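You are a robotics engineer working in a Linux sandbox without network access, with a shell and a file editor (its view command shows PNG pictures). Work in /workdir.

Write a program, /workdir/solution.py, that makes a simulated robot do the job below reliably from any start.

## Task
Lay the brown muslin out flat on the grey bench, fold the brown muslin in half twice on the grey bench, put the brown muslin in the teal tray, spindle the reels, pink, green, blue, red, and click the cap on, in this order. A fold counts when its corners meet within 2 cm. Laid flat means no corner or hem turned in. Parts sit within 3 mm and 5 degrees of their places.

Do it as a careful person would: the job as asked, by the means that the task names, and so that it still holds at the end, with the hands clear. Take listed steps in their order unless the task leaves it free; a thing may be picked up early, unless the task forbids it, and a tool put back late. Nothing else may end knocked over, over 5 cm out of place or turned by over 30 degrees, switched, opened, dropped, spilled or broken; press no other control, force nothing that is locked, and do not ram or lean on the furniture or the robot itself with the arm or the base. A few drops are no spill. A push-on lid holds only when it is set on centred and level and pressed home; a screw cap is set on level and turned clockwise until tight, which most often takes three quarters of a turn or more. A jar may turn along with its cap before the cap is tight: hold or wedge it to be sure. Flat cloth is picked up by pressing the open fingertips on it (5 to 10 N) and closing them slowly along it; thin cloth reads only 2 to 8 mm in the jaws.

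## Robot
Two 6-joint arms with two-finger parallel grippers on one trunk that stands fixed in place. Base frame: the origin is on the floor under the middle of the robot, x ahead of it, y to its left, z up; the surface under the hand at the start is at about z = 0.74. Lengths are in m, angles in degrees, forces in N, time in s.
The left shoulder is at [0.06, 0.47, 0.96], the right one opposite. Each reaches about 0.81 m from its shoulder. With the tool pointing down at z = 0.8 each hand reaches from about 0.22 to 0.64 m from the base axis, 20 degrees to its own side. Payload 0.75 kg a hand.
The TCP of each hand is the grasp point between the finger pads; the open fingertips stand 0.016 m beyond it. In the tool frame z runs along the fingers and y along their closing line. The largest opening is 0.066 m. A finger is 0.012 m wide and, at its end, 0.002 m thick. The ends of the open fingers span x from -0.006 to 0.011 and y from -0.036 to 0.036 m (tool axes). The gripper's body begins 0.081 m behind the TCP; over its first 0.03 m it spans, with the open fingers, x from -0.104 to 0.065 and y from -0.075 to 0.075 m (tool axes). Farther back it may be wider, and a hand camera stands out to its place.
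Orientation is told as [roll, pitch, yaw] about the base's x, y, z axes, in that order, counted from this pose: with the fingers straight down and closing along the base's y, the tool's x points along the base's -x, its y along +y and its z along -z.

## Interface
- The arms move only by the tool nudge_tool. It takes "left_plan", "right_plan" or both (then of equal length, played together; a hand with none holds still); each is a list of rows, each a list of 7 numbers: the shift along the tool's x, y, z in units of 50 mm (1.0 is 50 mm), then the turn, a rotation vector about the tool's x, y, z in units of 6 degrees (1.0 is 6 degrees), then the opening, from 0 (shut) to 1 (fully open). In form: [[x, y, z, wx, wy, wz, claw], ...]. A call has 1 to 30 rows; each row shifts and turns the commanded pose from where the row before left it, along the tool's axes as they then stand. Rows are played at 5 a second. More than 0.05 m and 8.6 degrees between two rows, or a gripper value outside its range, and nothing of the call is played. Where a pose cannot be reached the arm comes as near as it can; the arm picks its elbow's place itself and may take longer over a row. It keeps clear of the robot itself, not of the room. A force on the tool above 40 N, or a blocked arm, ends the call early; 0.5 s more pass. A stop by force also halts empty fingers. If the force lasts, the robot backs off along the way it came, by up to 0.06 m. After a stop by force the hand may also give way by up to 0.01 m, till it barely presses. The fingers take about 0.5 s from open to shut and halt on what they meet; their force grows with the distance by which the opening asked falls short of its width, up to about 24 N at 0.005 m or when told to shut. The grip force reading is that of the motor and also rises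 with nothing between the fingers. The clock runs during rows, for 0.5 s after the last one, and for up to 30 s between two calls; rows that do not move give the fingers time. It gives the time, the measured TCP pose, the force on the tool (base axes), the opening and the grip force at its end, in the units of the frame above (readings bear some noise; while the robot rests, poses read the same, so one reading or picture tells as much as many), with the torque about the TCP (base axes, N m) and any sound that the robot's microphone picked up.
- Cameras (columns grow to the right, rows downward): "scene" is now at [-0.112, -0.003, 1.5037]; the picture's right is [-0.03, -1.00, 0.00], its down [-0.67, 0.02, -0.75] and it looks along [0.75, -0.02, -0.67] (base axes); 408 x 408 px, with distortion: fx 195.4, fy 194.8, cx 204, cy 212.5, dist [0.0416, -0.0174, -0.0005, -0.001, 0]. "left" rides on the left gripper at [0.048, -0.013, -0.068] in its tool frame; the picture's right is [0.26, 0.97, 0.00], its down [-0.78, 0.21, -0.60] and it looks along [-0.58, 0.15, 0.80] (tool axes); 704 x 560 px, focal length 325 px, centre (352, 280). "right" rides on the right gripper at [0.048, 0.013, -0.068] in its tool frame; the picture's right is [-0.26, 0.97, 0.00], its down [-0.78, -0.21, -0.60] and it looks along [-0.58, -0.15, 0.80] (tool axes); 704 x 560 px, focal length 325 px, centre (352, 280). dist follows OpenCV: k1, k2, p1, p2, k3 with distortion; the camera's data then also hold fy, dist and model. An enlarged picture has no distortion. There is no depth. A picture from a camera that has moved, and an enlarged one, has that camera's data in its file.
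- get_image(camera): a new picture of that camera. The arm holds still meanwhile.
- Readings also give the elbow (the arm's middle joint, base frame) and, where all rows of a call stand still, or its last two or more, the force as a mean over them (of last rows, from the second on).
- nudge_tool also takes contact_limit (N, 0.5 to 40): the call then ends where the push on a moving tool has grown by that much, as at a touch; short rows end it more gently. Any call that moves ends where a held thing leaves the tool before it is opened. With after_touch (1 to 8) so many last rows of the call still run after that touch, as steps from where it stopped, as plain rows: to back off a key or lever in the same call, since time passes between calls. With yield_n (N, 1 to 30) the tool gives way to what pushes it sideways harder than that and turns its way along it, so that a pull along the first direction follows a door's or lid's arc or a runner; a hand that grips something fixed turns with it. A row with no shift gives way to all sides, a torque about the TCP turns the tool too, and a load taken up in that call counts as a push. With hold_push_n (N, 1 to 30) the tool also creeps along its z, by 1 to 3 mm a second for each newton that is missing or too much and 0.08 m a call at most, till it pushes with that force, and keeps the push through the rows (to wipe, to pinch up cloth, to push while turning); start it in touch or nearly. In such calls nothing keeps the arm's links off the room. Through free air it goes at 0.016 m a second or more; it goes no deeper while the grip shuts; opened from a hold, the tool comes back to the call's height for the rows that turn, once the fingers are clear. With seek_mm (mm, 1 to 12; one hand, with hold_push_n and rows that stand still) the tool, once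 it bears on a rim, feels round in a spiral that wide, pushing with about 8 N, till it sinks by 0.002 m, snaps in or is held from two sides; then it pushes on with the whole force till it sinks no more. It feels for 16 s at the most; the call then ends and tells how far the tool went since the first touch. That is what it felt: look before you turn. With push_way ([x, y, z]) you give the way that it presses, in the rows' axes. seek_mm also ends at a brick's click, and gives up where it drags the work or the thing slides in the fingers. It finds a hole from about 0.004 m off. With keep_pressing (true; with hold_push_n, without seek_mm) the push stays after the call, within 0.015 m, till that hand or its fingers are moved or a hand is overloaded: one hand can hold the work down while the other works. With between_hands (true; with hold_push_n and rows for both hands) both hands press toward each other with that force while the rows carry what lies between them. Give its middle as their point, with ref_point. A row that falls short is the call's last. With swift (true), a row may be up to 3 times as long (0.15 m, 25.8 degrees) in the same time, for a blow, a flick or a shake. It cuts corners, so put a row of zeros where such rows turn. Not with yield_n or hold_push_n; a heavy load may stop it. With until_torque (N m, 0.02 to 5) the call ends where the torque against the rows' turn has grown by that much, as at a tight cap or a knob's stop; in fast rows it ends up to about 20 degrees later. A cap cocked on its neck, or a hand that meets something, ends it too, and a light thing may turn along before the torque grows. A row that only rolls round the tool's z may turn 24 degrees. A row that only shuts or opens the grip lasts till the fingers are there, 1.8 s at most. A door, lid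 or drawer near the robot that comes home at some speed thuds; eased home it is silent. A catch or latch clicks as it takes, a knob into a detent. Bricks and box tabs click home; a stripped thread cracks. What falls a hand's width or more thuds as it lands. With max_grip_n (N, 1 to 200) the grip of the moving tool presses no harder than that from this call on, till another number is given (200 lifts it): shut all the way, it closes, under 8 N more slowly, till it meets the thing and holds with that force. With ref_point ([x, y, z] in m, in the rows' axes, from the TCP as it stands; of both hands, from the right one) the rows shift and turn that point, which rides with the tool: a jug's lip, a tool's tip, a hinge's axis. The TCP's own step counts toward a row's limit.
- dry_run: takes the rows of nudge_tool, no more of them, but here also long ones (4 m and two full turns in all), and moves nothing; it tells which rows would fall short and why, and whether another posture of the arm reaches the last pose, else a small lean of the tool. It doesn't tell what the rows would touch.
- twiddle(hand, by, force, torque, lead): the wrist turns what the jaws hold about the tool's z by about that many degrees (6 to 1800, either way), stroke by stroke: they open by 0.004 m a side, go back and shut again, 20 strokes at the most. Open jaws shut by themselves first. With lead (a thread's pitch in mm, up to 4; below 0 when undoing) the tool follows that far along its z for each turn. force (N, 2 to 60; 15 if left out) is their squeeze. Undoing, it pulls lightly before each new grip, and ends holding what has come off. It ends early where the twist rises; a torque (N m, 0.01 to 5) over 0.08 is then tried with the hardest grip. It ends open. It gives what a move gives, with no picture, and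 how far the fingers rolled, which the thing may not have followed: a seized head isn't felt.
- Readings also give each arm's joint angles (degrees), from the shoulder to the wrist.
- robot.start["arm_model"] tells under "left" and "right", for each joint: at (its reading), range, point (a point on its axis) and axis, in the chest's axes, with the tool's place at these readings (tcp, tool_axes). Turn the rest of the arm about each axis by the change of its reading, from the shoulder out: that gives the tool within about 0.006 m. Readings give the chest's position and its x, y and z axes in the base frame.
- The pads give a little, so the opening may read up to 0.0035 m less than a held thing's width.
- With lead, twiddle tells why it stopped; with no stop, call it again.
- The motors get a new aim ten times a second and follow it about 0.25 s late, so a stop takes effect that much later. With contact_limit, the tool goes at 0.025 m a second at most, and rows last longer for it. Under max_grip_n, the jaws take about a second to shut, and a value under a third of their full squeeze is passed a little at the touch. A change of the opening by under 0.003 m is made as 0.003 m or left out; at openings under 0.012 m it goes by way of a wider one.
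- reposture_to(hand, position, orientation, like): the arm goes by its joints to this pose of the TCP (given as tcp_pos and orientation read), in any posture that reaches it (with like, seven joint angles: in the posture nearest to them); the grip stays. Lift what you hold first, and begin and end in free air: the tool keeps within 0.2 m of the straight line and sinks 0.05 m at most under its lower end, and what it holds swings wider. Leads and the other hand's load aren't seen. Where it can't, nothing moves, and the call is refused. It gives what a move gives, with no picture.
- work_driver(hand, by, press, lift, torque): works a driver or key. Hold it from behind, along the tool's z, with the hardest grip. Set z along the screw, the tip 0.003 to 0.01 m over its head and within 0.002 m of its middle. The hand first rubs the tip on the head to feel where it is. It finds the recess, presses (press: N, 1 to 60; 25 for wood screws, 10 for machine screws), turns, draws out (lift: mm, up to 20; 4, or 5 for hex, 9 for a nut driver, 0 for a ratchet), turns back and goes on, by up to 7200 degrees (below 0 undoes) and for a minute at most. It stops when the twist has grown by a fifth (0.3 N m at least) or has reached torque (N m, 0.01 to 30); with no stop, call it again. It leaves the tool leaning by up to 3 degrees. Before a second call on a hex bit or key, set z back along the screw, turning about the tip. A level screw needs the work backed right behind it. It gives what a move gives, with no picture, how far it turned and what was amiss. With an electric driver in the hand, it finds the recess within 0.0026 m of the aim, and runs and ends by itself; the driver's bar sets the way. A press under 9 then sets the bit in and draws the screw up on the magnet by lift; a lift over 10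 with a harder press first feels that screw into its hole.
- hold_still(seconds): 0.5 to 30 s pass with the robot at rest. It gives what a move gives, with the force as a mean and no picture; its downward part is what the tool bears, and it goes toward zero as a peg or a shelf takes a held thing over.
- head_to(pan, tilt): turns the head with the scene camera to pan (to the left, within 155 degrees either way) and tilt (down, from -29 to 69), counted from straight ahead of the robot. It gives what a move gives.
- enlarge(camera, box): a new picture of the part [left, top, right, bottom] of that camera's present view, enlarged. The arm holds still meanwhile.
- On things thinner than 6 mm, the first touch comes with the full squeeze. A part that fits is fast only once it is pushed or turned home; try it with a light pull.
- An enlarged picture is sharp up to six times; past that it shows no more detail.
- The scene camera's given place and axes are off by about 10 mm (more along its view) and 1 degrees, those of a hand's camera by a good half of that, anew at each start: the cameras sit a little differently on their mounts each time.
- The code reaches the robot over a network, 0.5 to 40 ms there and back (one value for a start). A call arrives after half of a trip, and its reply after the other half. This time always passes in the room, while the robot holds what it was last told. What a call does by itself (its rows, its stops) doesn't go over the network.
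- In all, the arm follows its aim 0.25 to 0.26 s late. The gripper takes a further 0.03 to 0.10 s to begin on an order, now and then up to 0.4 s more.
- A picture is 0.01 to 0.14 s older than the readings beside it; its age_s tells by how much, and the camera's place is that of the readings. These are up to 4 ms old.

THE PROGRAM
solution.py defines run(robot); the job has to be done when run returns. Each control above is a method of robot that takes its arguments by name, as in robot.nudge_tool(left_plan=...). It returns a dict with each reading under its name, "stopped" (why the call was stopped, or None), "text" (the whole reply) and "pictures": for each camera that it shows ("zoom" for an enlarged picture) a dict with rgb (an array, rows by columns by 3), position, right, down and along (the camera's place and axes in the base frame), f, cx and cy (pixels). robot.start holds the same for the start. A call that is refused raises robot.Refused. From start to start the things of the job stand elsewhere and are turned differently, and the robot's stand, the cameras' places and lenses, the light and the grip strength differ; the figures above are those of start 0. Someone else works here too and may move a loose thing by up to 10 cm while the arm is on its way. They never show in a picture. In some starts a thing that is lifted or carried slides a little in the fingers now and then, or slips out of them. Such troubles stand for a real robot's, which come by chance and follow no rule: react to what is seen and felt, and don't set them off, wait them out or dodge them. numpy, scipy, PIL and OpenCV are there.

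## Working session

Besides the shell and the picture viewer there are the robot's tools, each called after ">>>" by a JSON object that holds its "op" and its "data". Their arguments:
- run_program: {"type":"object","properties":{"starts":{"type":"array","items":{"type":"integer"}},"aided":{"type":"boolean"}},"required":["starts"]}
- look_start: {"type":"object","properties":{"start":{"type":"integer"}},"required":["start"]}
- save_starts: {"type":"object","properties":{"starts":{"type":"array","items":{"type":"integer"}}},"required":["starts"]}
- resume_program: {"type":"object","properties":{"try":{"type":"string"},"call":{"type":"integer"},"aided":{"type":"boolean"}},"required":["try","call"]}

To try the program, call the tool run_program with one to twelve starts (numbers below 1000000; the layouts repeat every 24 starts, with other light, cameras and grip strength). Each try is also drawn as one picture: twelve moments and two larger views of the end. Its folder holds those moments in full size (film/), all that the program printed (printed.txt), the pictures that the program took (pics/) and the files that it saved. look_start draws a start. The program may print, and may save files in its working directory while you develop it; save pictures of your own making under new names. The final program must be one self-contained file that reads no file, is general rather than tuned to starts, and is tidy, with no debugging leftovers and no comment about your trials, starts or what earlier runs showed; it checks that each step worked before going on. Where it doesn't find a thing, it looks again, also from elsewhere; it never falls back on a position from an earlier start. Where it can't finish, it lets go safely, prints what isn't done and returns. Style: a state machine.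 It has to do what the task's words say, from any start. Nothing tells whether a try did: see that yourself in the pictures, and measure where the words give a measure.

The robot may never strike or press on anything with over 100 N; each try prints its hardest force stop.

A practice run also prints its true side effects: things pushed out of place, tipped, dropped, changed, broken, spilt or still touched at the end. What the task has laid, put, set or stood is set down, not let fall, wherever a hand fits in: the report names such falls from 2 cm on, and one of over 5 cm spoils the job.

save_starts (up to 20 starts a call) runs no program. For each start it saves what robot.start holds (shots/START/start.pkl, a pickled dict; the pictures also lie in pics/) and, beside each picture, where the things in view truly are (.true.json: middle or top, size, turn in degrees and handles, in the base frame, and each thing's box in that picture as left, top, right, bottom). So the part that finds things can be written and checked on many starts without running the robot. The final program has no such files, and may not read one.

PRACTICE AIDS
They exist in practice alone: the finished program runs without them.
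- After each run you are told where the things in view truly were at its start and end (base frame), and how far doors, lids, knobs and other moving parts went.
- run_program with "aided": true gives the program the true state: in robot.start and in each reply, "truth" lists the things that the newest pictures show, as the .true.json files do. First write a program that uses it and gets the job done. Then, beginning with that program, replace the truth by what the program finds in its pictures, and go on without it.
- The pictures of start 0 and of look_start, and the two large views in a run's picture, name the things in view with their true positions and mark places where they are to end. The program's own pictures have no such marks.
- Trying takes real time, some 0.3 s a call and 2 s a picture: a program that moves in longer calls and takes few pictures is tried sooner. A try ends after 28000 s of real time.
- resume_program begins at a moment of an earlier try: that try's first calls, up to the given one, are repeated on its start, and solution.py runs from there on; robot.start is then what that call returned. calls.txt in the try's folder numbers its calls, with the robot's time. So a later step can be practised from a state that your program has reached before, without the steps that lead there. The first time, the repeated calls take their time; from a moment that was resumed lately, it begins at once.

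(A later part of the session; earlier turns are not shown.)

```bash
cd /workdir; cat src/e_handling.py src/f_parts.py src/y_job.py src/z_run.py
```

```text
# ---------------------------------------------------------------- moves that several steps share

PARKED = {"left": (np.array([0.31, 0.50, 1.04]), pointing(0)), "right": (np.array([0.36, -0.42, 1.02]), pointing(0))}


def reachable_pose(rig, hand, tip, axes):
    """The pose with the fingertips at tip, leaned from these axes as far as the arm needs, its body clear of the bench."""
    leaned = rig.arms[hand].leaned_to_reach(np.asarray(tip, float), axes)
    if leaned is None:
        raise Trouble(f"the {hand} hand cannot reach {np.round(tip, 2)}")
    place, _ = tip_pose(tip, leaned)
    return place + UP * max(0.008 - clearance(hand, (place, leaned), 0.0, ()), 0.0), leaned


def travel(rig, goals, height, **options):
    """Go up to that height, across, and down to the goals."""
    routes = {}
    for hand, (place, axes) in goals.items():
        here, now = rig.pose(hand)
        routes[hand] = [reachable_pose(rig, hand, at_height(p + a @ FINGERTIP, max(height, (p + a @ FINGERTIP)[2])), a)
                        for p, a in ((here, now), (place, axes))] + [(place, axes)]
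    stopped = rig.follow(routes, **options)
    if stopped or any(norm(rig.pose(hand)[0] - place) > 0.025 for hand, (place, _) in goals.items()):
        raise Trouble(f"a hand did not get to its goal ({stopped or 'fell short'})")


def park(rig, hands=HANDS):
    away = [h for h in hands if norm(rig.pose(h)[0] - PARKED[h][0]) > 0.03]
    if away:
        travel(rig, {h: PARKED[h] for h in away}, 0.93, step=0.045)


def withdraw(rig):
    """Open and park both hands, by way of their joints if there is no straight way."""
    rig.set_jaws({h: max(rig.opening(h), 0.03) for h in HANDS})
    for hand in HANDS:
        try:
            park(rig, [hand])
        except Trouble:
            place, axes = rig.pose(hand)
            rig.move({hand: (at_height(place, max(place[2], 0.98)), axes)})
            rig.call("reposture_to", hand=hand, position=[float(x) for x in PARKED[hand][0]], orientation=[0.0, 0.0, 0.0])
            rig.aim[hand], rig.lead[hand] = read_pose(rig.reading, hand), np.zeros(6)


def pushing_down(rig, hand, force):
    return {"hold_push_n": force, "push_way": [float(x) for x in -rig.pose(hand)[1][2]]}


def slide_tray(rig, tray, goals):
    """Take the tray by its left wall and slide it through the goals (x, y, yaw)."""
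    def grip(pose, z):
        outward = perp(toward(pose[2]))
        return tip_pose(at_height(pose[:2] + outward * (TRAY_SIZE / 2 - 0.003), z), pointing(pose[2]))

    low = BENCH_Z + 0.017
    travel(rig, {"left": grip(tray, low + 0.035)}, 0.88, opening={"left": 0.028})
    rig.move({"left": grip(tray, low + 0.03)}, within=0.002)
    stopped = rig.move({"left": grip(tray, low)}, step=0.015)
    rig.set_jaws({"left": 0.0}, rows=2)
    log('  tray gripped', st(rig, 'left'))  #D
    held = not stopped and 0.002 < rig.opening("left") < 0.009
    if held:
        rig.follow({"left": [grip(goal, low) for goal in goals]}, step=0.018)
        rig.move({"left": grip(goals[-1], low)}, step=0.015)
    rig.set_jaws({"left": 0.022})
    place, axes = rig.pose("left")
    rig.move({"left": (place + 0.06 * UP, axes)})
    park(rig)
    if not held:
        raise Trouble("the fingers missed the tray's wall")


# ---------------------------------------------------------------- seeing the round parts

# A part that is round about its axis. Its outline and the sharp circles on its ends are given as (height, radius).
Part = namedtuple("Part", "colour radius height rims circles")
Lie = namedtuple("Lie", "centre axis")


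def reel(colour, radius, half=REEL_HEIGHT / 2):
    rims = (-half, radius), (half, radius)
    return Part(colour, radius, REEL_HEIGHT, rims, rims + ((-half, REEL_BORE), (half, REEL_BORE)))


PARTS = {colour: reel(colour, radius) for colour, radius in REEL_RADIUS.items()}
PARTS["cap"] = Part("brown", CAP_RADIUS, CAP_HEIGHT, ((-0.0085, CAP_RADIUS), (0.0045, CAP_RADIUS), (0.0074, 0.0098), (0.0085, 0.007)),
                    ((-0.0085, CAP_RADIUS), (-0.0085, CAP_BORE)))
ROD_END = Part("brown", ROD_RADIUS, 0.02, ((-0.01, ROD_RADIUS), (0.01, ROD_RADIUS)), ((0.01, ROD_RADIUS),))
# How far a fit may stray from its first guess, as shifts and turns: on the bench, in the jaws (tool axes), and upright.
LOOSE = np.r_[0.02, 0.02, 0.01, np.radians([15, 15, 15])]
GRIPPED = np.r_[0.01, 0.001, 0.01, np.radians([1, 10, 1])]
UPRIGHT = np.r_[0.01, 0.01, 0.003, np.radians([0.1, 0.1, 0.1])]


def circles_of(lie, circles, count):
    points, tangents = zip(*(circle_edges(lie.centre + height * lie.axis, lie.axis, radius, count) for height, radius in circles))
    return np.concatenate(points), np.concatenate(tangents)


def silhouette(view, part, lie, count=48):
    """Points of the part along its outline in that view, and the outline's directions there."""
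    points = circles_of(lie, part.rims, 48)[0]
    hull = cv2.convexHull(np.float32(view.project(points)), clockwise=True, returnPoints=False)[:, 0]
    points = points[np.r_[hull, hull[0]]]
    run = np.r_[0, np.cumsum(np.linalg.norm(np.diff(view.project(points), axis=0), axis=1))]
    before, here, after = (np.stack([np.interp((np.arange(count) + shift) % count, run / run[-1] * count, points[:, k])
                                     for k in range(3)], -1) for shift in (-0.3, 0.0, 0.3))
    return here, unit(after - before)


def facing(view, lie, height):
    """How squarely the camera faces the end of a part at that height; below 0 it faces the other end."""
    return np.sign(height) * lie.axis @ unit(view.place - lie.centre - height * lie.axis)


def part_mask(view, part):
    return closed(opened(colour_mask(hsv_of(view.rgb, view.grey), part.colour), 1), 2)


def guess_part(view, part, near, hidden=0):
    """The patches that have the part's colour and size as (pixel, rough place), the likeliest first."""
    mask = part_mask(view, part) & (hidden == 0)
    for contour in cv2.findContours(mask, cv2.RETR_EXTERNAL, cv2.CHAIN_APPROX_SIMPLE)[0]:
        cv2.fillPoly(mask, [contour], 1)
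    finds = []
    for _, area, centre in blobs(opened(mask, int(np.clip(0.45 * part.radius * view.focal[0] / view.depth(near), 1, 9))), 20):
        spot = view.on_level(centre, BOARD_Z + part.height / 2 - 0.002)
        if view.ray(centre)[2] < -0.3 and on_bench(spot):
            share = area / cv2.contourArea(np.float32(view.project(silhouette(view, part, Lie(spot, UP))[0])))
            if 0.45 < share < 1.7:
                finds.append((abs(np.log(share)) + 3 * norm(spot - near), centre, spot))
    return [find[1:] for find in sorted(finds, key=lambda find: find[0])]


def fit_part(views, part, guess, spread, axes=np.eye(3), reaches=(0.008, 0.004, 0.002)):
    """How the part lies, by its edges in the views, and what share of them agree in the view where fewest do."""
    masks = [cv2.GaussianBlur(np.float32(part_mask(view, part)), (0, 0), 1.0) for view in views]

    def moved(points, x):
        return guess.centre + axes @ x[:3] + (points - guess.centre) @ turn(axes @ x[3:]).T

    x, lie = np.zeros(6), guess
    for reach in (*reaches, None, None):
        seen = []
        for view, mask in zip(views, masks):
            points, tangents = silhouette(view, part, lie)
            if reach:
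                pixels = max(reach * view.focal[0] / view.depth(lie.centre), 3)
                uv, across, found = find_edges(view, points, tangents, pixels, None, mask, np.ones(len(points), bool))
            else:
                circles = [circle for circle in part.circles if facing(view, lie, circle[0]) > 0.3]
                if circles:
                    points, tangents = (np.concatenate(pair) for pair in zip((points, tangents), circles_of(lie, circles, 24)))
                uv, across, found = find_edges(view, points, tangents, 3)
            seen.append((view, guess.centre + (points - lie.centre) @ turn(axes @ x[3:]), uv, across, found))

        def misses(x):
            return [np.sum((view.project(moved(points, x)) - uv) * across, 1)[found] for view, points, uv, across, found in seen]

        scale = 0.6 + 400 * (reach or 0.0)
        x = least_squares(lambda x: np.r_[np.arcsinh(np.concatenate(misses(x)) / scale), x / spread], x, x_scale=spread,
                          max_nfev=10).x
        lie = Lie(guess.centre + axes @ x[:3], turn(axes @ x[3:]) @ guess.axis)
    return lie, min(np.sum(np.abs(miss) < 1.3) / len(found) for miss, (*_, found) in zip(misses(x), seen))


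def overlap(views, part, lie):
    """How well the part's outline matches the patch of its colour, from 0 to 1."""
    shares = []
    for view in views:
        mask, edge = part_mask(view, part), view.project(silhouette(view, part, lie)[0])
        inside, around = (filled(mask, edge.mean(0) + grow * (edge - edge.mean(0))) for grow in (1.0, 1.4))
        shares.append(np.sum(inside & mask) / max(np.sum(inside | (mask & around)), 1))
    return np.mean(shares)


def shows_hole(view, part, lie):
    """Whether the end of the part that faces the camera has a hole in it."""
    height = part.height / 2 * np.sign(facing(view, lie, 1e-6))
    grey = np.float32(view.rgb).mean(2)
    middle, ring = (sample(grey, view.project(circles_of(lie, [(height, r) for r in radii], 16)[0])[:, None])
                    for radii in ((0.0008, 0.0018), (0.006,)))
    return np.median(middle) < 0.72 * np.median(ring)


def find_lie(views, part, centre):
    """How a part lies whose middle is about there, on an end or on its side; None if it doesn't look like that part."""
    ways = [at_height(toward(yaw), 0.0) for yaw in range(0, 180, 30)]
    ways = [UP] + sorted(ways, key=lambda way: -overlap(views, part, Lie(centre, way)))[:2]
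    fits = [fit_part(views, part, Lie(centre, way), LOOSE) for way in ways]
    lie, agreement, match = max(((*fit, overlap(views, part, fit[0])) for fit in fits), key=lambda fit: fit[1] + 3 * fit[2])
    log('   lie', f3(lie.centre, 4), f3(lie.axis, 2), f3(agreement, 2), f3(match, 2))  #D
    return lie if agreement > 0.45 and match > 0.7 else None


# ---------------------------------------------------------------- the job

class Job:
    """The state machine. Each state does or checks one step, and names the state that follows."""

    # State: how often it may be entered, the state that follows trouble in it, and the first step that is not done in it.
    STATES = {"survey": (3, "survey", 0), "move_tray_aside": (50, "move_tray_aside", 0), "spread": (30, "spread", 0),
              "fold_once": (8, "spread", 1), "fold_twice": (8, "spread", 1), "fetch_tray": (16, "fetch_tray", 2),
              "stow": (8, "check_tray", 2), "check_tray": (12, "check_tray", 2), "move_tray_back": (6, "move_tray_back", 3),
              "find_spindle": (4, "find_spindle", 4), "thread_reel": (24, "check_reel", 4), "check_reel": (30, "check_reel", 4),
              "put_cap_on": (14, "check_cap", 5), "check_cap": (18, "check_cap", 5)}
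    STEPS = ("laying the muslin flat", "folding it twice", "putting it in the tray", "putting the tray back",
             "spindling the reels", "clicking the cap on")

    def __init__(self, robot):
        self.rig = Rig(robot)
        self.state, self.visits = "survey", dict.fromkeys(self.STATES, 0)
        self.muslin = self.spindle = self.tray = self.tray_home = None
        self.trouble, self.taken_off = None, False

    def step(self):
        state = self.state
        most, fallback, _ = self.STATES[state]
        self.visits[state] += 1
        if self.visits[state] > most:
            self.give_up()
            return
        try:
            self.state = getattr(self, state)()
        except Trouble as trouble:
            log('TROUBLE', state, trouble)  #D
            self.state, self.trouble = fallback, trouble
            self.let_go()

    def let_go(self):
        """Set down what the hands hold and take them away, as far as that can be done."""
        actions = [self.spindle.set_down] if self.spindle and self.spindle.in_hand else [self.muslin.put_down] if self.muslin else []
        for action in actions + [lambda: withdraw(self.rig)]:
            with contextlib.suppress(Trouble):
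                action()

    def give_up(self):
        self.let_go()
        print(f"Gave up in '{self.state}' ({self.trouble}). Not done:", "; ".join(self.STEPS[self.STATES[self.state][2]:]))
        self.state = "done"

    # -- getting ready

    def survey(self):
        rig = self.rig
        rig.call("head_to", pan=0, tilt=48)
        rig.move(PARKED, opening={h: FULL_OPENING for h in HANDS})
        rig.scene = View(rig.call("get_image", camera="scene")["pictures"]["scene"])
        survey = Survey(rig)
        survey.take_pictures()
        agreement = survey.solve()
        log(agreement, survey.board, survey.tray, survey.bench)  #D
        rig.scene = rig.scene.moved(rig.scene.place + rig.scene_error[:3], turn(rig.scene_error[3:]) @ rig.scene.axes)
        rig.board = self.board = survey.board  #D
        front, right = survey.bench[0], survey.board[1] + 0.17
        self.spindle = Spindle(rig, survey.board, front, guess_spindle(survey.shots[1]["view"], survey.board),
                               {name: hole - UP * REEL_HEIGHT / 2 for name, hole in survey.holes.items()})
        self.muslin = Muslin(rig, front, right, self.spindle.posts())
        return "move_tray_aside"

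    def tray_is_at(self, place):
        zone = at_height([[0.2, -0.1], [0.2, 0.75], [0.75, 0.2]], BENCH_Z)
        self.tray = find_tray(self.rig.scene_view(zone))
        log('  tray', f3(self.tray), 'true', f3(gauge(self, TRUTH['teal tray']['centre'])) if TRUTH else '')  #D
        return norm((self.tray - place)[:2]) < 0.012 and abs(self.tray[2] - place[2]) < 6

    def move_tray_aside(self):
        """The tray stands where the muslin is to lie, so it is slid out of the way for a while."""
        aside = np.array([self.muslin.front + 0.135, self.muslin.right + 0.67, 0.0])
        if self.tray_is_at(aside):
            return "spread"
        tray, rest, sheet = self.tray, aside[1] - self.tray[1], self.muslin.see()
        if np.abs((sheet.edge - tray[:2]) @ turn(UP * np.radians(tray[2]))[:2, :2]).max(1).min() < TRAY_SIZE / 2 + 0.006 \
                and not self.taken_off:
            self.muslin.take_off(sheet, tray)
            self.taken_off = True
            return "move_tray_aside"
        self.taken_off = False
        slide_tray(self.rig, tray, [np.array([aside[0], tray[1] + share * rest, turned * tray[2]])
                                    for share, turned in ((0.12, 0.5), (0.33, 0.0), (1.0, 0.0))])
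        self.tray_home = tray if self.tray_home is None else self.tray_home
        return "move_tray_aside"

    # -- the muslin

    def spread(self):
        sheet = self.muslin.see()
        if self.muslin.lies_ready(sheet):
            return "fold_once"
        self.trouble = "the muslin does not lie flat"
        self.muslin.open_further(sheet)
        return "move_tray_aside"

    def fold_once(self):
        sheet = self.muslin.see()
        if not self.muslin.lies_ready(sheet):
            raise Trouble("the muslin no longer lies flat")
        self.muslin.fold_once(sheet)
        return "fold_twice"

    def fold_twice(self):
        sheet = self.muslin.see()
        if not self.muslin.is_folded(sheet, 1):
            raise Trouble("the corners of the first fold do not meet")
        self.muslin.fold_twice(sheet)
        return "fetch_tray"

    def fetch_tray(self):
        """Both hands reach the tray only close beside the folded muslin."""
        sheet = self.muslin.see()
        if not self.muslin.is_folded(sheet, 2):
            self.trouble = "the corners of the second fold do not meet"
            return "move_tray_aside"
        beside = np.array([TRAY_WITHIN_REACH, sheet.edge[:, 1].max() + TRAY_SIZE / 2 + 0.01, 0.0])
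        if self.tray_is_at(beside):
            return "stow"
        slide_tray(self.rig, self.tray, [beside])
        return "fetch_tray"

    def stow(self):
        self.muslin.lay_in_tray(self.muslin.see(), self.tray)
        return "check_tray"

    def check_tray(self):
        self.tray_is_at(self.tray)
        try:
            sheet = self.muslin.see_in_tray(self.tray)
        except Trouble:
            return "fetch_tray"
        if self.muslin.is_folded(sheet, 2):
            return "move_tray_back"
        self.trouble = "the muslin does not lie folded in the tray"
        return "move_tray_aside"

    def move_tray_back(self):
        if self.tray_is_at(self.tray_home):
            log('home', f3(tcorners(self.rig)) if TRUTH else '')  #D
            return "find_spindle"
        slide_tray(self.rig, self.tray, [self.tray_home])
        return "move_tray_back"

    # -- the reels and the cap

    def next_reel(self):
        return list(REEL_RADIUS)[len(self.spindle.threaded)]

    def find_spindle(self):
        self.spindle.see_tip()
        return "thread_reel"

    def thread_reel(self):
        if not self.spindle.pick_up(self.next_reel()):
            self.spindle.set_down()
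            return "thread_reel"
        self.spindle.thread()
        return "check_reel"

    def check_reel(self):
        name = self.next_reel()
        if self.spindle.is_threaded(name):
            self.spindle.threaded.append(name)
            self.spindle.places.pop(name, None)
        return "put_cap_on" if len(self.spindle.threaded) == len(REEL_RADIUS) else "thread_reel"

    def put_cap_on(self):
        if not self.spindle.pick_up("cap"):
            self.spindle.set_down()
            return "put_cap_on"
        self.spindle.click_on()
        self.clicked = True  #D
        return "check_cap"

    def check_cap(self):
        if not getattr(self, 'clicked', False): return "put_cap_on"  #D
        for slant, far in ((42, 0.16), (14, 0.125)): self.spindle.look_at(self.spindle.tip, slant, far, (0,))  #D
        park(self.rig)
        return "done"


def run(robot):
    job = Job(robot)
    while job.state != "done":
        job.step()
```

```bash
cd /workdir; sed -n 1,270p src/g_muslin.py
```

```text
# ---------------------------------------------------------------- the muslin

# A grip takes the cloth at a spot near its target; inward is set where the target is a point of a straight edge.
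Grip = namedtuple("Grip", "target spot axes opening inward")

PINCH_OPENING, PINCH_PRESS = 0.042, 6.0
EDGE_INSET = 0.012      # a grip at an edge lies that far inside it
FLAP = 0.06             # a pinch leaves a kink, so it keeps that far from the corners
CLOSE_SPAN = 0.152      # between the fingertips, when they hold the second crease
CLOSE_LEAN = 24.0       # the right hand then leans that far, to leave room for the left
FOUR_LAYERS = 0.002     # the least that they read in the jaws
# Distance still to go and height of a hand that lays a hanging cloth out behind it, in cloth lengths.
LAY_ROUTE = ((1.15, 1.06), (1.15, 0.92), (0.8, 0.85), (0.57, 0.64), (0.36, 0.43), (0.18, 0.22), (0.06, 0.1), (0.0, 0.055))
# Share of the way and height of a hand that trails a hanging cloth out.
TRAIL_ROUTE = ((0.0, 0.46), (0.15, 0.42), (0.4, 0.33), (0.65, 0.24), (0.85, 0.17), (1.0, 0.11))
# Distance from the bench's front edge, height and tilt of hands that lay the cloth out toward that edge, its flap beyond it.
FLAT_ROUTE = ((0.32, 0.31, 0), (0.32, 0.27, 0), (0.21, 0.25, 0), (0.14, 0.19, -5), (0.07, 0.125, -15), (0.01, 0.08, -25),
              (-0.025, 0.055, -30), (-0.025, 0.018, -30))
# Distance from the bench's front edge and height of hands that hang the cloth before that edge and draw it up over it.
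OPEN_DRAPE = ((0.07, 0.33), (0.02, 0.35), (-0.05, 0.35)), ((-0.05, 0.2), (0.05, 0.18), (0.14, 0.135), (0.24, 0.07), (0.3, 0.03), (0.325, 0.014))
FOLDED_DRAPE = ((0.07, 0.21), (-0.04, 0.21), (-0.04, 0.1)), ((0.03, 0.085), (0.1, 0.05), (0.155, 0.025), (0.175, 0.01))
# The same for the twice folded cloth, at the bench's edge and at the tray's wall, with the tilt of the right hand.
SQUARE_DRAPE = ((-0.035, 0.2, 0), (-0.035, 0.1, 0)), ((0.03, 0.088, 0), (0.1, 0.05, -12), (0.15, 0.025, -25), (0.172, 0.011, -25))
TRAY_DRAPE = ((-0.035, 0.23, 0), (-0.035, 0.13, 0)), ((0.03, 0.118, 0), (0.1, 0.08, 0), (0.16, 0.043, 0), (0.19, 0.016, 0))


def bench_pose(spot, axes, rise=0.0):
    """The pose with the fingertips that far above the spot."""
    return tip_pose(at_height(spot, BENCH_Z + 0.002 + rise + FINGERTIP_HALF_WIDTH * abs(axes[2, 0])), axes)


def tilted(axes, degrees):
    """The axes turned so that the fingers point that much farther ahead of the robot."""
    return turn([0.0, -np.radians(degrees), 0.0]) @ axes


def hover_pose(grip):
    """The pose from which the hand's camera sees the spot of the grip."""
    return bench_pose(grip.spot - 0.04 * grip.axes[:2, 2], grip.axes, 0.05)


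class Muslin:
    """Spreading, folding and carrying the muslin on the free part of the bench."""

    def __init__(self, rig, front, right, posts):
        self.rig, self.front, self.right, self.posts = rig, front, right, posts
        self.place = np.array([front + 0.032, max(right + 0.02, -0.04)])    # of the near right corner, laid flat
        self.near = np.array([front + 0.2, right + 0.15])
        self.chance = np.random.default_rng(0)

    # -- looking

    def see(self):
        zone = at_height(rectangle((self.front + 0.21, self.right + 0.2), (0.46, 0.6), 0.0), BENCH_Z)
        sheet = Sheet(self.rig.scene_view(zone), Chart((self.front - 0.002, -0.45), (0.95, 0.7), 0.0015), self.near, 0.004)
        self.near = sheet.middle
        snap(self.rig, sheet)  #D
        return sheet

    def see_close(self, hand, spot, radius=0.075):
        low = np.maximum(spot - radius, [self.front, -np.inf])
        view = self.rig.look(hand)
        save(f'h{self.rig.ncall:03d}', view)  #D
        return Sheet(view, Chart(low, spot + radius, radius / 110), spot, 0.0006)

    @staticmethod
    def is_flat(sheet):
        tips = sheet.corners()
        sides = [norm(a.corner - b.corner) for a, b in zip(tips, tips[1:] + tips[:1])]
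        return all(map(is_square, tips)) and min(sides) > CLOTH_SIDE - 0.017 and sheet.share > 0.94

    def see_in_tray(self, tray):
        corners = rectangle(tray[:2], np.full(2, TRAY_SIZE - 0.008), tray[2])
        view = self.rig.scene_view(at_height(corners, BENCH_Z), 0.02)
        sheet = Sheet(view, Chart(corners.min(0), corners.max(0), 0.001), tray, 0.004, TRAY_FLOOR)
        snap(self.rig, sheet)  #D
        return sheet

    @staticmethod
    def is_folded(sheet, times):
        """Whether the outline is that of the cloth folded so many times, edge on edge, with its crease across the bench."""
        tips = sheet.corners()
        over = np.array([norm(a.corner - b.corner) for a, b in zip(tips, tips[1:] + tips[:1])]) - np.tile(
            [CLOTH_SIDE / 2, CLOTH_SIDE / times], 2)
        log('   folded', times, f3(over * 1000, 0), f3(sheet.share * 2 ** times, 2))  #D
        return (all(abs(tip.angle - 90) < 22 and tip.blunt < 0.014 for tip in tips) and -0.016 < over.min()
                and over.max() < 0.013 and sheet.share * 2 ** times < 1.12)

    def lies_ready(self, sheet):
        """Whether the cloth lies flat, and where both hands can fold it."""
        return self.is_flat(sheet) and all(self.side_grips(sheet).values())

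    # -- taking hold

    def fits(self, hand, spot, axes, opening):
        fingers = spot + np.outer((1, -1), opening / 2 * axes[:2, 1])
        return (fingers[:, 0].min() > self.front + 0.002 and fingers[:, 1].min() > self.right - 0.065
                and clearance(hand, bench_pose(spot, axes), opening, self.posts) > 0.006)

    def plan_grip(self, hand, sheet, target, yaw=None):
        """The cost of the best way for that hand to pinch the cloth at the target, and that grip; or None."""
        arm, options = self.rig.arms[hand], []
        wanted = arm.heading_to(target) if yaw is None else yaw
        for turned in range(-60, 61, 15):
            spot = sheet.pinch_spot(target, wanted + turned, PINCH_OPENING)
            axes = None if spot is None else arm.level_grip(at_height(spot, BENCH_Z), wanted + turned)
            if axes is not None and self.fits(hand, spot, axes, PINCH_OPENING):
                options.append((abs(turned) / (100 if yaw is None else 30) + 100 * norm(spot - target) + (lean_of(axes) / 25) ** 2,
                                Grip(target, spot, axes, PINCH_OPENING, None)))
        return min(options, key=lambda option: option[0], default=None)

    def edge_grip(self, hand, point, inward, yaw):
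        """The grip just inside that point of an edge, or None."""
        spot = point + EDGE_INSET * inward
        axes = self.rig.arms[hand].level_grip(at_height(spot, BENCH_Z), yaw)
        if axes is None or not self.fits(hand, spot, axes, PINCH_OPENING):
            return None
        return Grip(point, spot, axes, PINCH_OPENING, inward)

    def side_grips(self, sheet, along=None):
        """The grips on the left and the right hem, that far from the near corners or else in the middle."""
        near_right, far_right, far_left, near_left = sheet.corners()
        if along is None:
            points = {"left": (near_left.corner + far_left.corner) / 2, "right": (near_right.corner + far_right.corner) / 2}
        else:
            points = {"left": sheet.beside(near_left.index, -along), "right": sheet.beside(near_right.index, along)}
        return {h: self.edge_grip(h, points[h], inward, heading(inward))
                for h in HANDS for inward in [unit(points[OTHER[h]] - points[h])]}

    def hover(self, grips):
        travel(self.rig, {h: hover_pose(g) for h, g in grips.items()}, 0.86, opening={h: FULL_OPENING for h in grips}, step=0.045)

    def aim(self, hand, grip):
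        """The grip as the hand's own camera sees it from just above."""
        sheet = self.see_close(hand, grip.spot)
        if grip.inward is not None:
            shift = sheet.edge_shift(grip.target, grip.inward, 0.0, 0.024)
            return grip._replace(target=grip.target + shift, spot=grip.spot + shift)
        spot = sheet.pinch_spot(grip.spot, yaw_of(grip.axes), grip.opening)
        if spot is None or norm(spot - grip.spot) > 0.035 or not self.fits(hand, spot, grip.axes, grip.opening):
            raise Trouble("the muslin is not where it was seen")
        return grip._replace(spot=spot)

    def holds(self, hand):
        return self.rig.jaws[hand] == 0 and self.rig.opening(hand) > 0.0005

    def take(self, hand, grip):
        """From just above, press the open fingertips down and shut them slowly; gives the grip as it was made."""
        rig = self.rig
        for _ in range(3):
            grip = self.aim(hand, grip)
            opening, press = grip.opening, PINCH_PRESS
            down = bench_pose(grip.spot, grip.axes)
            rig.move({hand: bench_pose(grip.spot, grip.axes, 0.015)}, within=0.002, opening={hand: opening})
            if norm(rig.pose(hand)[0] - down[0]) > 0.025:
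                raise Trouble("a hand did not get down to the muslin")
            rig.follow({hand: [down, rig.arms[hand].pressing_pose(*down, -0.7 * press * UP)]}, step=0.008, pressing=True)
            rig.set_jaws({hand: opening}, rows=2, **pushing_down(rig, hand, press))
            log('  pressed', f3(grip.spot), 'yaw', round(yaw_of(grip.axes)), st(rig, hand))  #D
            for _ in range(4):
                if not rig.set_jaws({hand: 0.0}, rows=1 + int(rig.jaws[hand] / 0.007), **pushing_down(rig, hand, press)):
                    break
                rig.jaws[hand], rig.aim[hand] = rig.opening(hand), read_pose(rig.reading, hand)
            rig.follow({hand: [down, bench_pose(grip.spot, grip.axes, 0.015)]}, step=0.012)
            log('  shut', st(rig, hand)); save(f'g{rig.ncall:03d}', rig.look(hand))  #D
            if self.holds(hand):
                return grip
            rig.move({hand: hover_pose(grip)}, opening={hand: FULL_OPENING})
        raise Trouble("the fingers did not catch the muslin")

    # -- carrying

    def carry(self, routes, step=0.03, within=None):
        """Take the cloth through waypoints (tip, axes), the hands leaning as far as their arms need."""
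        rig = self.rig
        poses = {h: [reachable_pose(rig, h, tip, axes) for tip, axes in route] for h, route in routes.items()}
        stopped = rig.follow(poses, step=step) or rig.correct({h: route[-1] for h, route in poses.items()}, within)
        if stopped or not all(self.holds(hand) for hand in routes):
            raise Trouble("the muslin slipped out of the fingers")

    def glide(self, goals, step=0.035):
        """Carry the cloth straight to each hand's (tip, axes)."""
        rig, routes = self.rig, {}
        shares = np.linspace(0, 1, 2 + int(max(norm(tip - rig.tip(h)) for h, (tip, _) in goals.items()) / 0.07))[1:]
        for hand, (tip, axes) in goals.items():
            here, now, last = rig.tip(hand), rig.pose(hand)[1], reachable_pose(rig, hand, tip, axes)[1]
            routes[hand] = [(here + t * (tip - here), now @ turn(t * rotvec_of(now.T @ last))) for t in shares]
        self.carry(routes, step)

    def stretch(self, most):
        """Move the hands apart until the cloth holds them back; tells how far apart they keep it taut."""
        rig, gain = self.rig, 0.016
        while True:
            apart = rig.tip("left") - rig.tip("right")
            if norm(apart) > most - 0.008:
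                return min(norm(apart), most)
            self.carry({h: [(rig.tip(h) + SIDE[h] * 0.008 * unit(apart), rig.pose(h)[1])] for h in HANDS})
            gain, last = norm(rig.tip("left") - rig.tip("right")) - norm(apart), gain
            log('   stretch', f3(norm(apart) + gain), f3(gain), f3(rig.force('right')[1] - rig.force('left')[1], 1))  #D
            if gain + last < 0.02:
                return norm(apart) - 0.004

    def let_go(self, hands, opening=0.04, rows=2):
        """Open the hands where they are and lift them off."""
        rig = self.rig
        rig.set_jaws({h: opening for h in hands}, rows)
        rig.follow({h: [reachable_pose(rig, h, rig.tip(h) + 0.05 * UP, rig.pose(h)[1])] for h in hands}, step=0.02)

    def release(self, hands, opening=0.04, rows=2):
        self.let_go(hands, opening, rows)
        park(self.rig, hands)

    def put_down(self):
        """Lower whatever the hands still hold of the cloth onto the free part of the bench, and let go."""
        rig = self.rig
        holding = [h for h in HANDS if self.holds(h)]
        if holding:
            inward = np.mean([np.clip(rig.tip(h)[:2], self.place + 0.08, self.place + (0.16, 0.2)) - rig.tip(h)[:2]
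                              for h in holding], 0) * (len(holding) == 1 or np.array([1, 0]))
            rig.follow({h: [reachable_pose(rig, h, at_height(rig.tip(h)[:2] + inward, z), pointing(yaw_of(rig.pose(h)[1])))
                            for z in (rig.tip(h)[2], BENCH_Z + 0.04)] for h in holding})
            self.release(holding)

    # -- spreading

    def open_further(self, sheet):
        """One step toward flat: lay the cloth flat if its near hem lies open, lay it out by any hem that shows, or open it up."""
        near_right, _, _, near_left = sheet.corners()
        hem = near_left.corner - near_right.corner
        if (sheet.share > 0.6 and norm(hem) > CLOTH_SIDE - 0.02 and abs(heading(hem) - 90) < 30
                and max(corner_doubt(near_left), corner_doubt(near_right)) < 2.5 and all(self.side_grips(sheet, FLAP).values())):
            self.lay_flat(self.side_grips(sheet, FLAP))
            return
        grips = self.plan_hem(sheet) if sheet.share > 0.6 else None
        if grips:
            self.take_both(grips)
            self.lay_by_hem(sheet)
        elif self.plan_beside("left", sheet, sheet.tips()):
            self.open_up(sheet)
        else:
            self.heap(sheet)

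    def plan_beside(self, hand, sheet, tips):
        """A grip beside whichever of the tips looks most like a corner, or None."""
        choices = [(plan[0] / 3 + corner_doubt(tip) / 2 - 25 * norm(tip.point - sheet.middle) + self.chance.random(), plan[1])
                   for tip in tips for way in (1, -1) for plan in [self.plan_grip(hand, sheet, sheet.beside(tip.index, way * FLAP))]
                   if plan]
        return min(choices, key=lambda choice: choice[0])[1] if choices else None

    def take_one(self, hand, grip):
        if grip is None:
            raise Trouble("the muslin is out of reach")
        self.hover({hand: grip})
        self.take(hand, grip)

    def heap(self, sheet):
        """Lift the cloth with whichever hand reaches it, and heap it on the free part of the bench."""
        rig = self.rig
        target = sheet.chart.to_bench(np.unravel_index(sheet.depth.argmax(), sheet.depth.shape)[::-1])
        choices = [(plan[0] + 40 * norm(plan[1].spot - target) + self.chance.random(), hand, plan[1])
                   for hand in HANDS for pull in (0.0, 0.04, 0.08)
                   for plan in [self.plan_grip(hand, sheet, target + pull * unit(rig.arms[hand].shoulder[:2] - target))] if plan]
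        _, hand, grip = min(choices, key=lambda choice: choice[0], default=(0, "left", None))
        self.take_one(hand, grip)
        place = np.array([self.front + 0.14, self.right + 0.1])
        axes = pointing(rig.arms[hand].heading_to(place))
        self.glide({hand: (at_height(rig.tip(hand), BENCH_Z + 0.3), axes)})
        self.glide({hand: (at_height(place, BENCH_Z + 0.42), axes)})
```

```bash
cd /workdir; sed -n 270,500p src/g_muslin.py
```

```text
        self.glide({hand: (at_height(place, BENCH_Z + 0.42), axes)})
        self.carry({hand: [(at_height(place, BENCH_Z + up), axes) for up in (0.2, 0.04)]})
        self.release([hand])

    def take_crosswise(self, sheet):
        """Take the cloth beside two opposite corners. Hung up and trailed out, it always ends in a corner."""
        rig, tips = self.rig, sheet.tips()
        first, last = np.array([self.front + 0.1, self.right + 0.05]), np.array([self.front + 0.2, self.right + 0.42])
        axes = pointing(rig.arms["left"].heading_to((first + last) / 2))
        route = [(at_height(first + t * (last - first), BENCH_Z + up), axes) for t, up in TRAIL_ROUTE]
        for _ in range(3):
            self.take_one("left", self.plan_beside("left", sheet, tips))
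            self.glide({"left": (at_height((rig.tip("left")[:2] + sheet.middle) / 2, BENCH_Z + 0.22), axes)})
            self.glide({"left": route[0]})
            self.carry({"left": route[1:]}, step=0.025)
            sheet = self.see()
            end = sheet.tip_toward(heading(first - last))
            grip = self.plan_beside("right", sheet, [end]) if norm(end.point - last) > 0.3 else None
            log('  trail', f3(norm(end.point - last)), grip is not None)  #D
            if grip:
                self.take_one("right", grip)
                return
            self.glide({"left": (at_height(last, BENCH_Z + 0.03), axes)})
            self.release(["left"])
            sheet = self.see()
            tips = [sheet.tip_toward(heading(first - last))]
        raise Trouble("the muslin does not trail out")

    def open_up(self, sheet):
        """Lay the cloth out as a triangle; the left hand then changes over to the hem that juts out of it."""
        rig = self.rig
        self.take_crosswise(sheet)
        apart = np.clip(norm(rig.tip("left") - rig.tip("right")) - 0.02, 0.22, 0.38)
        axes = {h: pointing(-SIDE[h] * 35) for h in HANDS}
        self.glide({h: (np.array([self.front + 0.08, self.right + 0.22 + SIDE[h] * apart / 2, BENCH_Z + 0.3]), axes[h])
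                    for h in HANDS})
        apart = self.stretch(0.43)
        routes = {h: [(np.array([self.front + 0.31 - 0.25 * back, self.right + 0.04 + apart * (h == "left"), BENCH_Z + 0.25 * up]),
                       axes[h]) for back, up in LAY_ROUTE] for h in HANDS}
        self.glide({h: route[0] for h, route in routes.items()})
        self.carry({h: route[1:] for h, route in routes.items()}, step=0.022)
        self.release(["left"])
        checkpoint(JOB[0], 'triangle')  #D
        sheet = self.see()
        tip = sheet.tip_toward(162).index
        inward = perp(unit(sheet.beside(tip, -0.02) - sheet.beside(tip, -0.1)))
        self.take_one("left", self.edge_grip("left", sheet.beside(tip, -FLAP), inward, heading(inward)))
        self.lay_by_hem(sheet)

    def plan_hem(self, sheet):
        """Both hands' grips beside the part of the outline that looks most like a hem, or None."""
        choices = []
        for a, b in itertools.permutations(sheet.tips(), 2):
            length, inward = norm(b.point - a.point), perp(unit(b.point - a.point))
            bow = np.abs((sheet.arc(a.index, b.index) - a.point) @ inward).max()
            rest = sheet.arc(b.index, a.index)
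            rest = rest[(rest - a.point) @ inward > FLAP - 0.005]
            if not (0.24 < length < 0.365 and bow < 0.04 and len(rest)):
                continue
            right, left = sorted((rest[0], rest[-1]), key=lambda point: point[1])
            plans = {hand: self.plan_grip(hand, sheet, point, heading(left - right) - 90)
                     for hand, point in (("left", left), ("right", right))}
            log('  hem', f3(a.point), f3(b.point), [p and f3(p[0], 1) for p in plans.values()])  #D
            if all(plans.values()) and hands_apart({h: hover_pose(grip) for h, (_, grip) in plans.items()}) > 0.03:
                doubt = abs(length - 0.338) / 0.03 + bow / 0.012 + corner_doubt(a) + corner_doubt(b) - 2 * inward[0]
                choices.append((doubt + sum(cost for cost, _ in plans.values()) / 4 + self.chance.random(),
                                {h: grip for h, (_, grip) in plans.items()}))
        return min(choices, key=lambda choice: choice[0])[1] if choices else None

    def take_both(self, grips):
        if not all(grips.values()):
            raise Trouble("the muslin is out of reach")
        self.hover(grips)
        return {hand: self.take(hand, grip) for hand, grip in grips.items()}

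    def lay_by_hem(self, sheet):
        """Hang the cloth from both hands and draw it over the bench's edge, so that its lower hem lies open."""
        rig = self.rig
        span = (rig.tip("left") - rig.tip("right"))[:2]
        apart, centre, middle = norm(span) - 0.015, rig.tip("right")[:2] + span / 2, self.place[1] + CLOTH_SIDE / 2 - 0.015
        axes = {h: pointing(np.clip(wrap(yaw_of(rig.pose(h)[1]) + 90 - heading(span)), -80, 80)) for h in HANDS}
        self.glide({h: (at_height(centre + SIDE[h] * apart / 2 * unit(span) + 0.4 * (sheet.middle - centre), BENCH_Z + 0.15),
                        pointing(yaw_of(rig.pose(h)[1]))) for h in HANDS})
        self.glide({h: (np.array([self.front + 0.12, middle + SIDE[h] * apart / 2, BENCH_Z + 0.33]), axes[h]) for h in HANDS})
        log('  lay rough', f3(apart))  #D
        self.drape(middle, self.stretch(CLOTH_SIDE - 0.03), axes, OPEN_DRAPE)
        self.release(HANDS)

    def lay_flat(self, grips):
        """Lay the cloth out toward the robot, with the flap beyond the grips hanging over the edge, and draw that up."""
        rig, grips = self.rig, self.take_both(grips)
        apart, middle = norm(grips["left"].spot - grips["right"].spot) - 0.002, self.place[1] + CLOTH_SIDE / 2 - 0.015
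        self.glide({h: (at_height(grip.spot + (0.06, 0.0), BENCH_Z + 0.16), grip.axes) for h, grip in grips.items()})
        routes = {h: [(np.array([self.front + x, middle + SIDE[h] * apart / 2, BENCH_Z + up]), tilted(pointing(-SIDE[h] * 90), tilt))
                      for x, up, tilt in FLAT_ROUTE] for h in HANDS}
        log('  lay fine', f3(apart))  #D
        for _ in range(2):
            self.glide({h: route[0] for h, route in routes.items()})
            self.carry({h: route[1:] for h, route in routes.items()}, step=0.022)
            sheet = self.see()
            far = {h: sheet.tip_toward(SIDE[h] * 45) for h in HANDS}
            if all(is_square(tip) and tip.corner[0] > self.front + CLOTH_SIDE - FLAP - 0.06 for tip in far.values()):
                break
        checkpoint(JOB[0], 'overhang')  #D
        spots = {h: np.array([min(tip.corner[0], self.front + 0.26) - 0.05, middle + SIDE[h] * (CLOTH_SIDE / 2 - 0.035)])
                 for h, tip in far.items()}
        for hand, spot in spots.items():
            self.let_go([hand], 0.03)
            self.press_on(hand, spot)
        self.draw_along(spots, np.array([FLAP + 0.055, 0.0]))

    def pressing_pose(self, hand, spot):
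        axes = pointing(self.rig.arms[hand].heading_to(spot))
        pose = reachable_pose(self.rig, hand, at_height(spot, BENCH_Z + 0.002), axes)
        return self.rig.arms[hand].pressing_pose(*bench_pose(spot, pose[1]), -2.5 * UP)

    def press_on(self, hand, spot):
        rig = self.rig
        place, axes = self.pressing_pose(hand, spot)
        travel(rig, {hand: (place + 0.025 * UP, axes)}, 0.83, opening={hand: 0.008})
        rig.follow({hand: [(place, axes)]}, step=0.01, pressing=True)
        log('  press', st(rig, hand))  #D

    def draw_along(self, spots, way):
        """The fingertips that press on the cloth slide it that way."""
        rig = self.rig
        rig.follow({h: [self.pressing_pose(h, spot + t * way) for t in (0.25, 0.5, 0.75, 1.0)] for h, spot in spots.items()},
                   step=0.012, pressing=True)
        log('  drawn', *[st(rig, h) for h in spots])  #D
        rig.follow({h: [(rig.aimed_pose(h)[0] + 0.05 * UP, rig.aimed_pose(h)[1])] for h in spots}, step=0.015)
        park(rig)

    def drape(self, middle, apart, axes, route):
        """Hang the cloth in front of the bench and draw it up over the edge, which strokes its hem out."""
        for part, step in zip(route, (0.03, 0.023)):
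            self.carry({h: [(np.array([self.front + x, middle + SIDE[h] * apart / 2, BENCH_Z + up]), axes[h]) for x, up in part]
                        for h in HANDS}, step)

    # -- folding

    def fold_once(self, sheet):
        """Lift the cloth by the middles of two hems, so that its halves hang together, and lay them down."""
        grips = self.take_both(self.side_grips(sheet))
        checkpoint(JOB[0], 'gripped')  #D
        self.carry({h: [(at_height(grip.spot, BENCH_Z + up), grip.axes) for up in (0.08, 0.2)] for h, grip in grips.items()}, 0.025)
        peek(self.rig, 'lifted')  #D
        apart = norm(grips["left"].spot - grips["right"].spot) - 0.002
        self.drape(self.right + 0.16, apart, {h: pointing(-SIDE[h] * 90) for h in HANDS}, FOLDED_DRAPE)
        self.release(HANDS, 0.03, rows=4)
        peek(self.rig, 'once')  #D

    def fold_twice(self, sheet):
        """Lift the strip by the middles of its long edges, turn it in the air and lay it down as a square."""
        near_right, far_right, far_left, near_left = (tip.corner for tip in sheet.corners())
        crease, hems = (far_left + far_right) / 2, (near_left + near_right) / 2
        along = unit(crease - hems)
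        left = self.edge_grip("left", crease, -along, heading(along))
        if left is None:
            raise Trouble("the muslin is out of reach")
        right = self.close_grip("right", hems, 0.016 * along, heading(along), PINCH_OPENING)
        self.hover({"left": left, "right": right})
        left = self.take("left", left)
        self.carry({"left": [(at_height(left.spot, BENCH_Z + 0.062), left.axes)]}, 0.012)
        self.take_ridge("right", right, self.see_close("right", right.spot).edge_shift(hems, along, 0.03, 0.06), 0.007)
        checkpoint(JOB[0], 'gripped2')  #D
        self.drape_square(((0.0, 0.11), (0.0, 0.2)), np.array([self.front, self.right + 0.088]), SQUARE_DRAPE)

    def lay_in_tray(self, sheet, tray):
        """Lift the square by the ends of its crease and lay it in the tray, which stands beside it."""
        _, far_right, far_left, _ = (tip.corner for tip in sheet.corners())
        along = unit(far_left - far_right)
        grips = {h: self.close_grip(h, corner, 0.007 * perp(along) - SIDE[h] * 0.018 * along, heading(along), 0.03)
                 for h, corner in (("left", far_left), ("right", far_right))}
        self.hover(grips)
        for hand, grip in grips.items():
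            near, inward = self.see_close(hand, grip.target), -SIDE[hand] * along
            self.take_ridge(hand, grip, near.edge_shift(grip.target + 0.025 * inward, perp(along), 0.0, 0.02)
                            + near.edge_shift(grip.target + 0.04 * perp(along), inward, 0.0, 0.02), 0.003)
            self.carry({hand: [(at_height(self.rig.tip(hand), BENCH_Z + 0.018), grip.axes)]}, 0.012)
        checkpoint(JOB[0], 'gripped3')  #D
        self.drape_square(((0.01, 0.05), (0.05, 0.13), (0.1, 0.23)), tray[:2] - (TRAY_SIZE / 2, 0.015), TRAY_DRAPE)

    def close_grip(self, hand, target, inset, yaw, opening):
        """A grip with both hands close together and turned alike."""
        axes = pointing(yaw, CLOSE_LEAN * (hand == "right"))
        return Grip(target, target + inset, reachable_pose(self.rig, hand, at_height(target + inset, BENCH_Z + 0.03), axes)[1],
                    opening, None)

    def take_ridge(self, hand, grip, shift, rise):
        """Shut the fingers round a fold that stands up, without pressing on it, which would drag the top layer."""
        rig, spot = self.rig, grip.spot + shift
        rise += grip.opening / 2 * abs(grip.axes[2, 1])
        for lower in (0.0, 0.003, 0.006):
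            rig.move({hand: bench_pose(spot, grip.axes, rise + 0.022)}, within=0.002, opening={hand: grip.opening})
            rig.move({hand: bench_pose(spot, grip.axes, rise - lower)}, within=0.0015, step=0.008)
            log('  ridge', f3(grip.spot), f3(shift), st(rig, hand))  #D
            rig.set_jaws({hand: 0.0})
            log('  shut', st(rig, hand)); save(f'g{rig.ncall:03d}', rig.look(hand))  #D
            if rig.opening(hand) >= FOUR_LAYERS:
                return
            rig.set_jaws({hand: grip.opening})
        raise Trouble("the fingers did not catch all layers")

    def drape_square(self, lift, edge, route):
        """Lift the cloth by its second crease, hang it before an edge and draw it up over that."""
        left, right = (self.rig.tip(h) for h in HANDS)
        start, yaw, apart = (left + right)[:2] / 2, heading(left - right), min(norm(left - right) - 0.002, CLOSE_SPAN)

        def carry(stations, step):
            self.carry({h: [(at_height(middle + SIDE[h] * apart / 2 * toward(way), BENCH_Z + up),
                             tilted(pointing(way, CLOSE_LEAN), tilt) if h == "right" else pointing(way))
                            for middle, up, way, tilt in stations] for h in HANDS}, step)

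        carry([(start + back * perp(toward(yaw)), up, yaw, 0) for back, up in lift], 0.023)
        peek(self.rig, 'lifted', PAIRS[1])  #D
        start, end = start + lift[-1][0] * perp(toward(yaw)), edge + (0.07, 0.0)
        carry([(start + t * (end - start), lift[-1][1], yaw + t * (90 - yaw), 0) for t in (0.25, 0.5, 0.75, 1.0)], 0.022)
        for part, step in zip(route, (0.03, 0.022)):
            carry([(edge + (x, 0.0), up, 90, tilt) for x, up, tilt in part], step)
        self.release(HANDS, 0.03, rows=4)
        peek(self.rig, 'laid', PAIRS[1])  #D

    def take_off(self, sheet, tray):
        """Lift the cloth off the tray."""
        posts = self.posts
        self.posts = posts + [(*point, 0.006, BENCH_Z + TRAY_HEIGHT) for point in
                              polygon_edges(rectangle(tray[:2], np.full(2, TRAY_SIZE - 0.005), tray[2]), 0.0, 22, 0.0)[0][:, :2]]
        try:
            self.heap(sheet)
        finally:
            self.posts = posts
```

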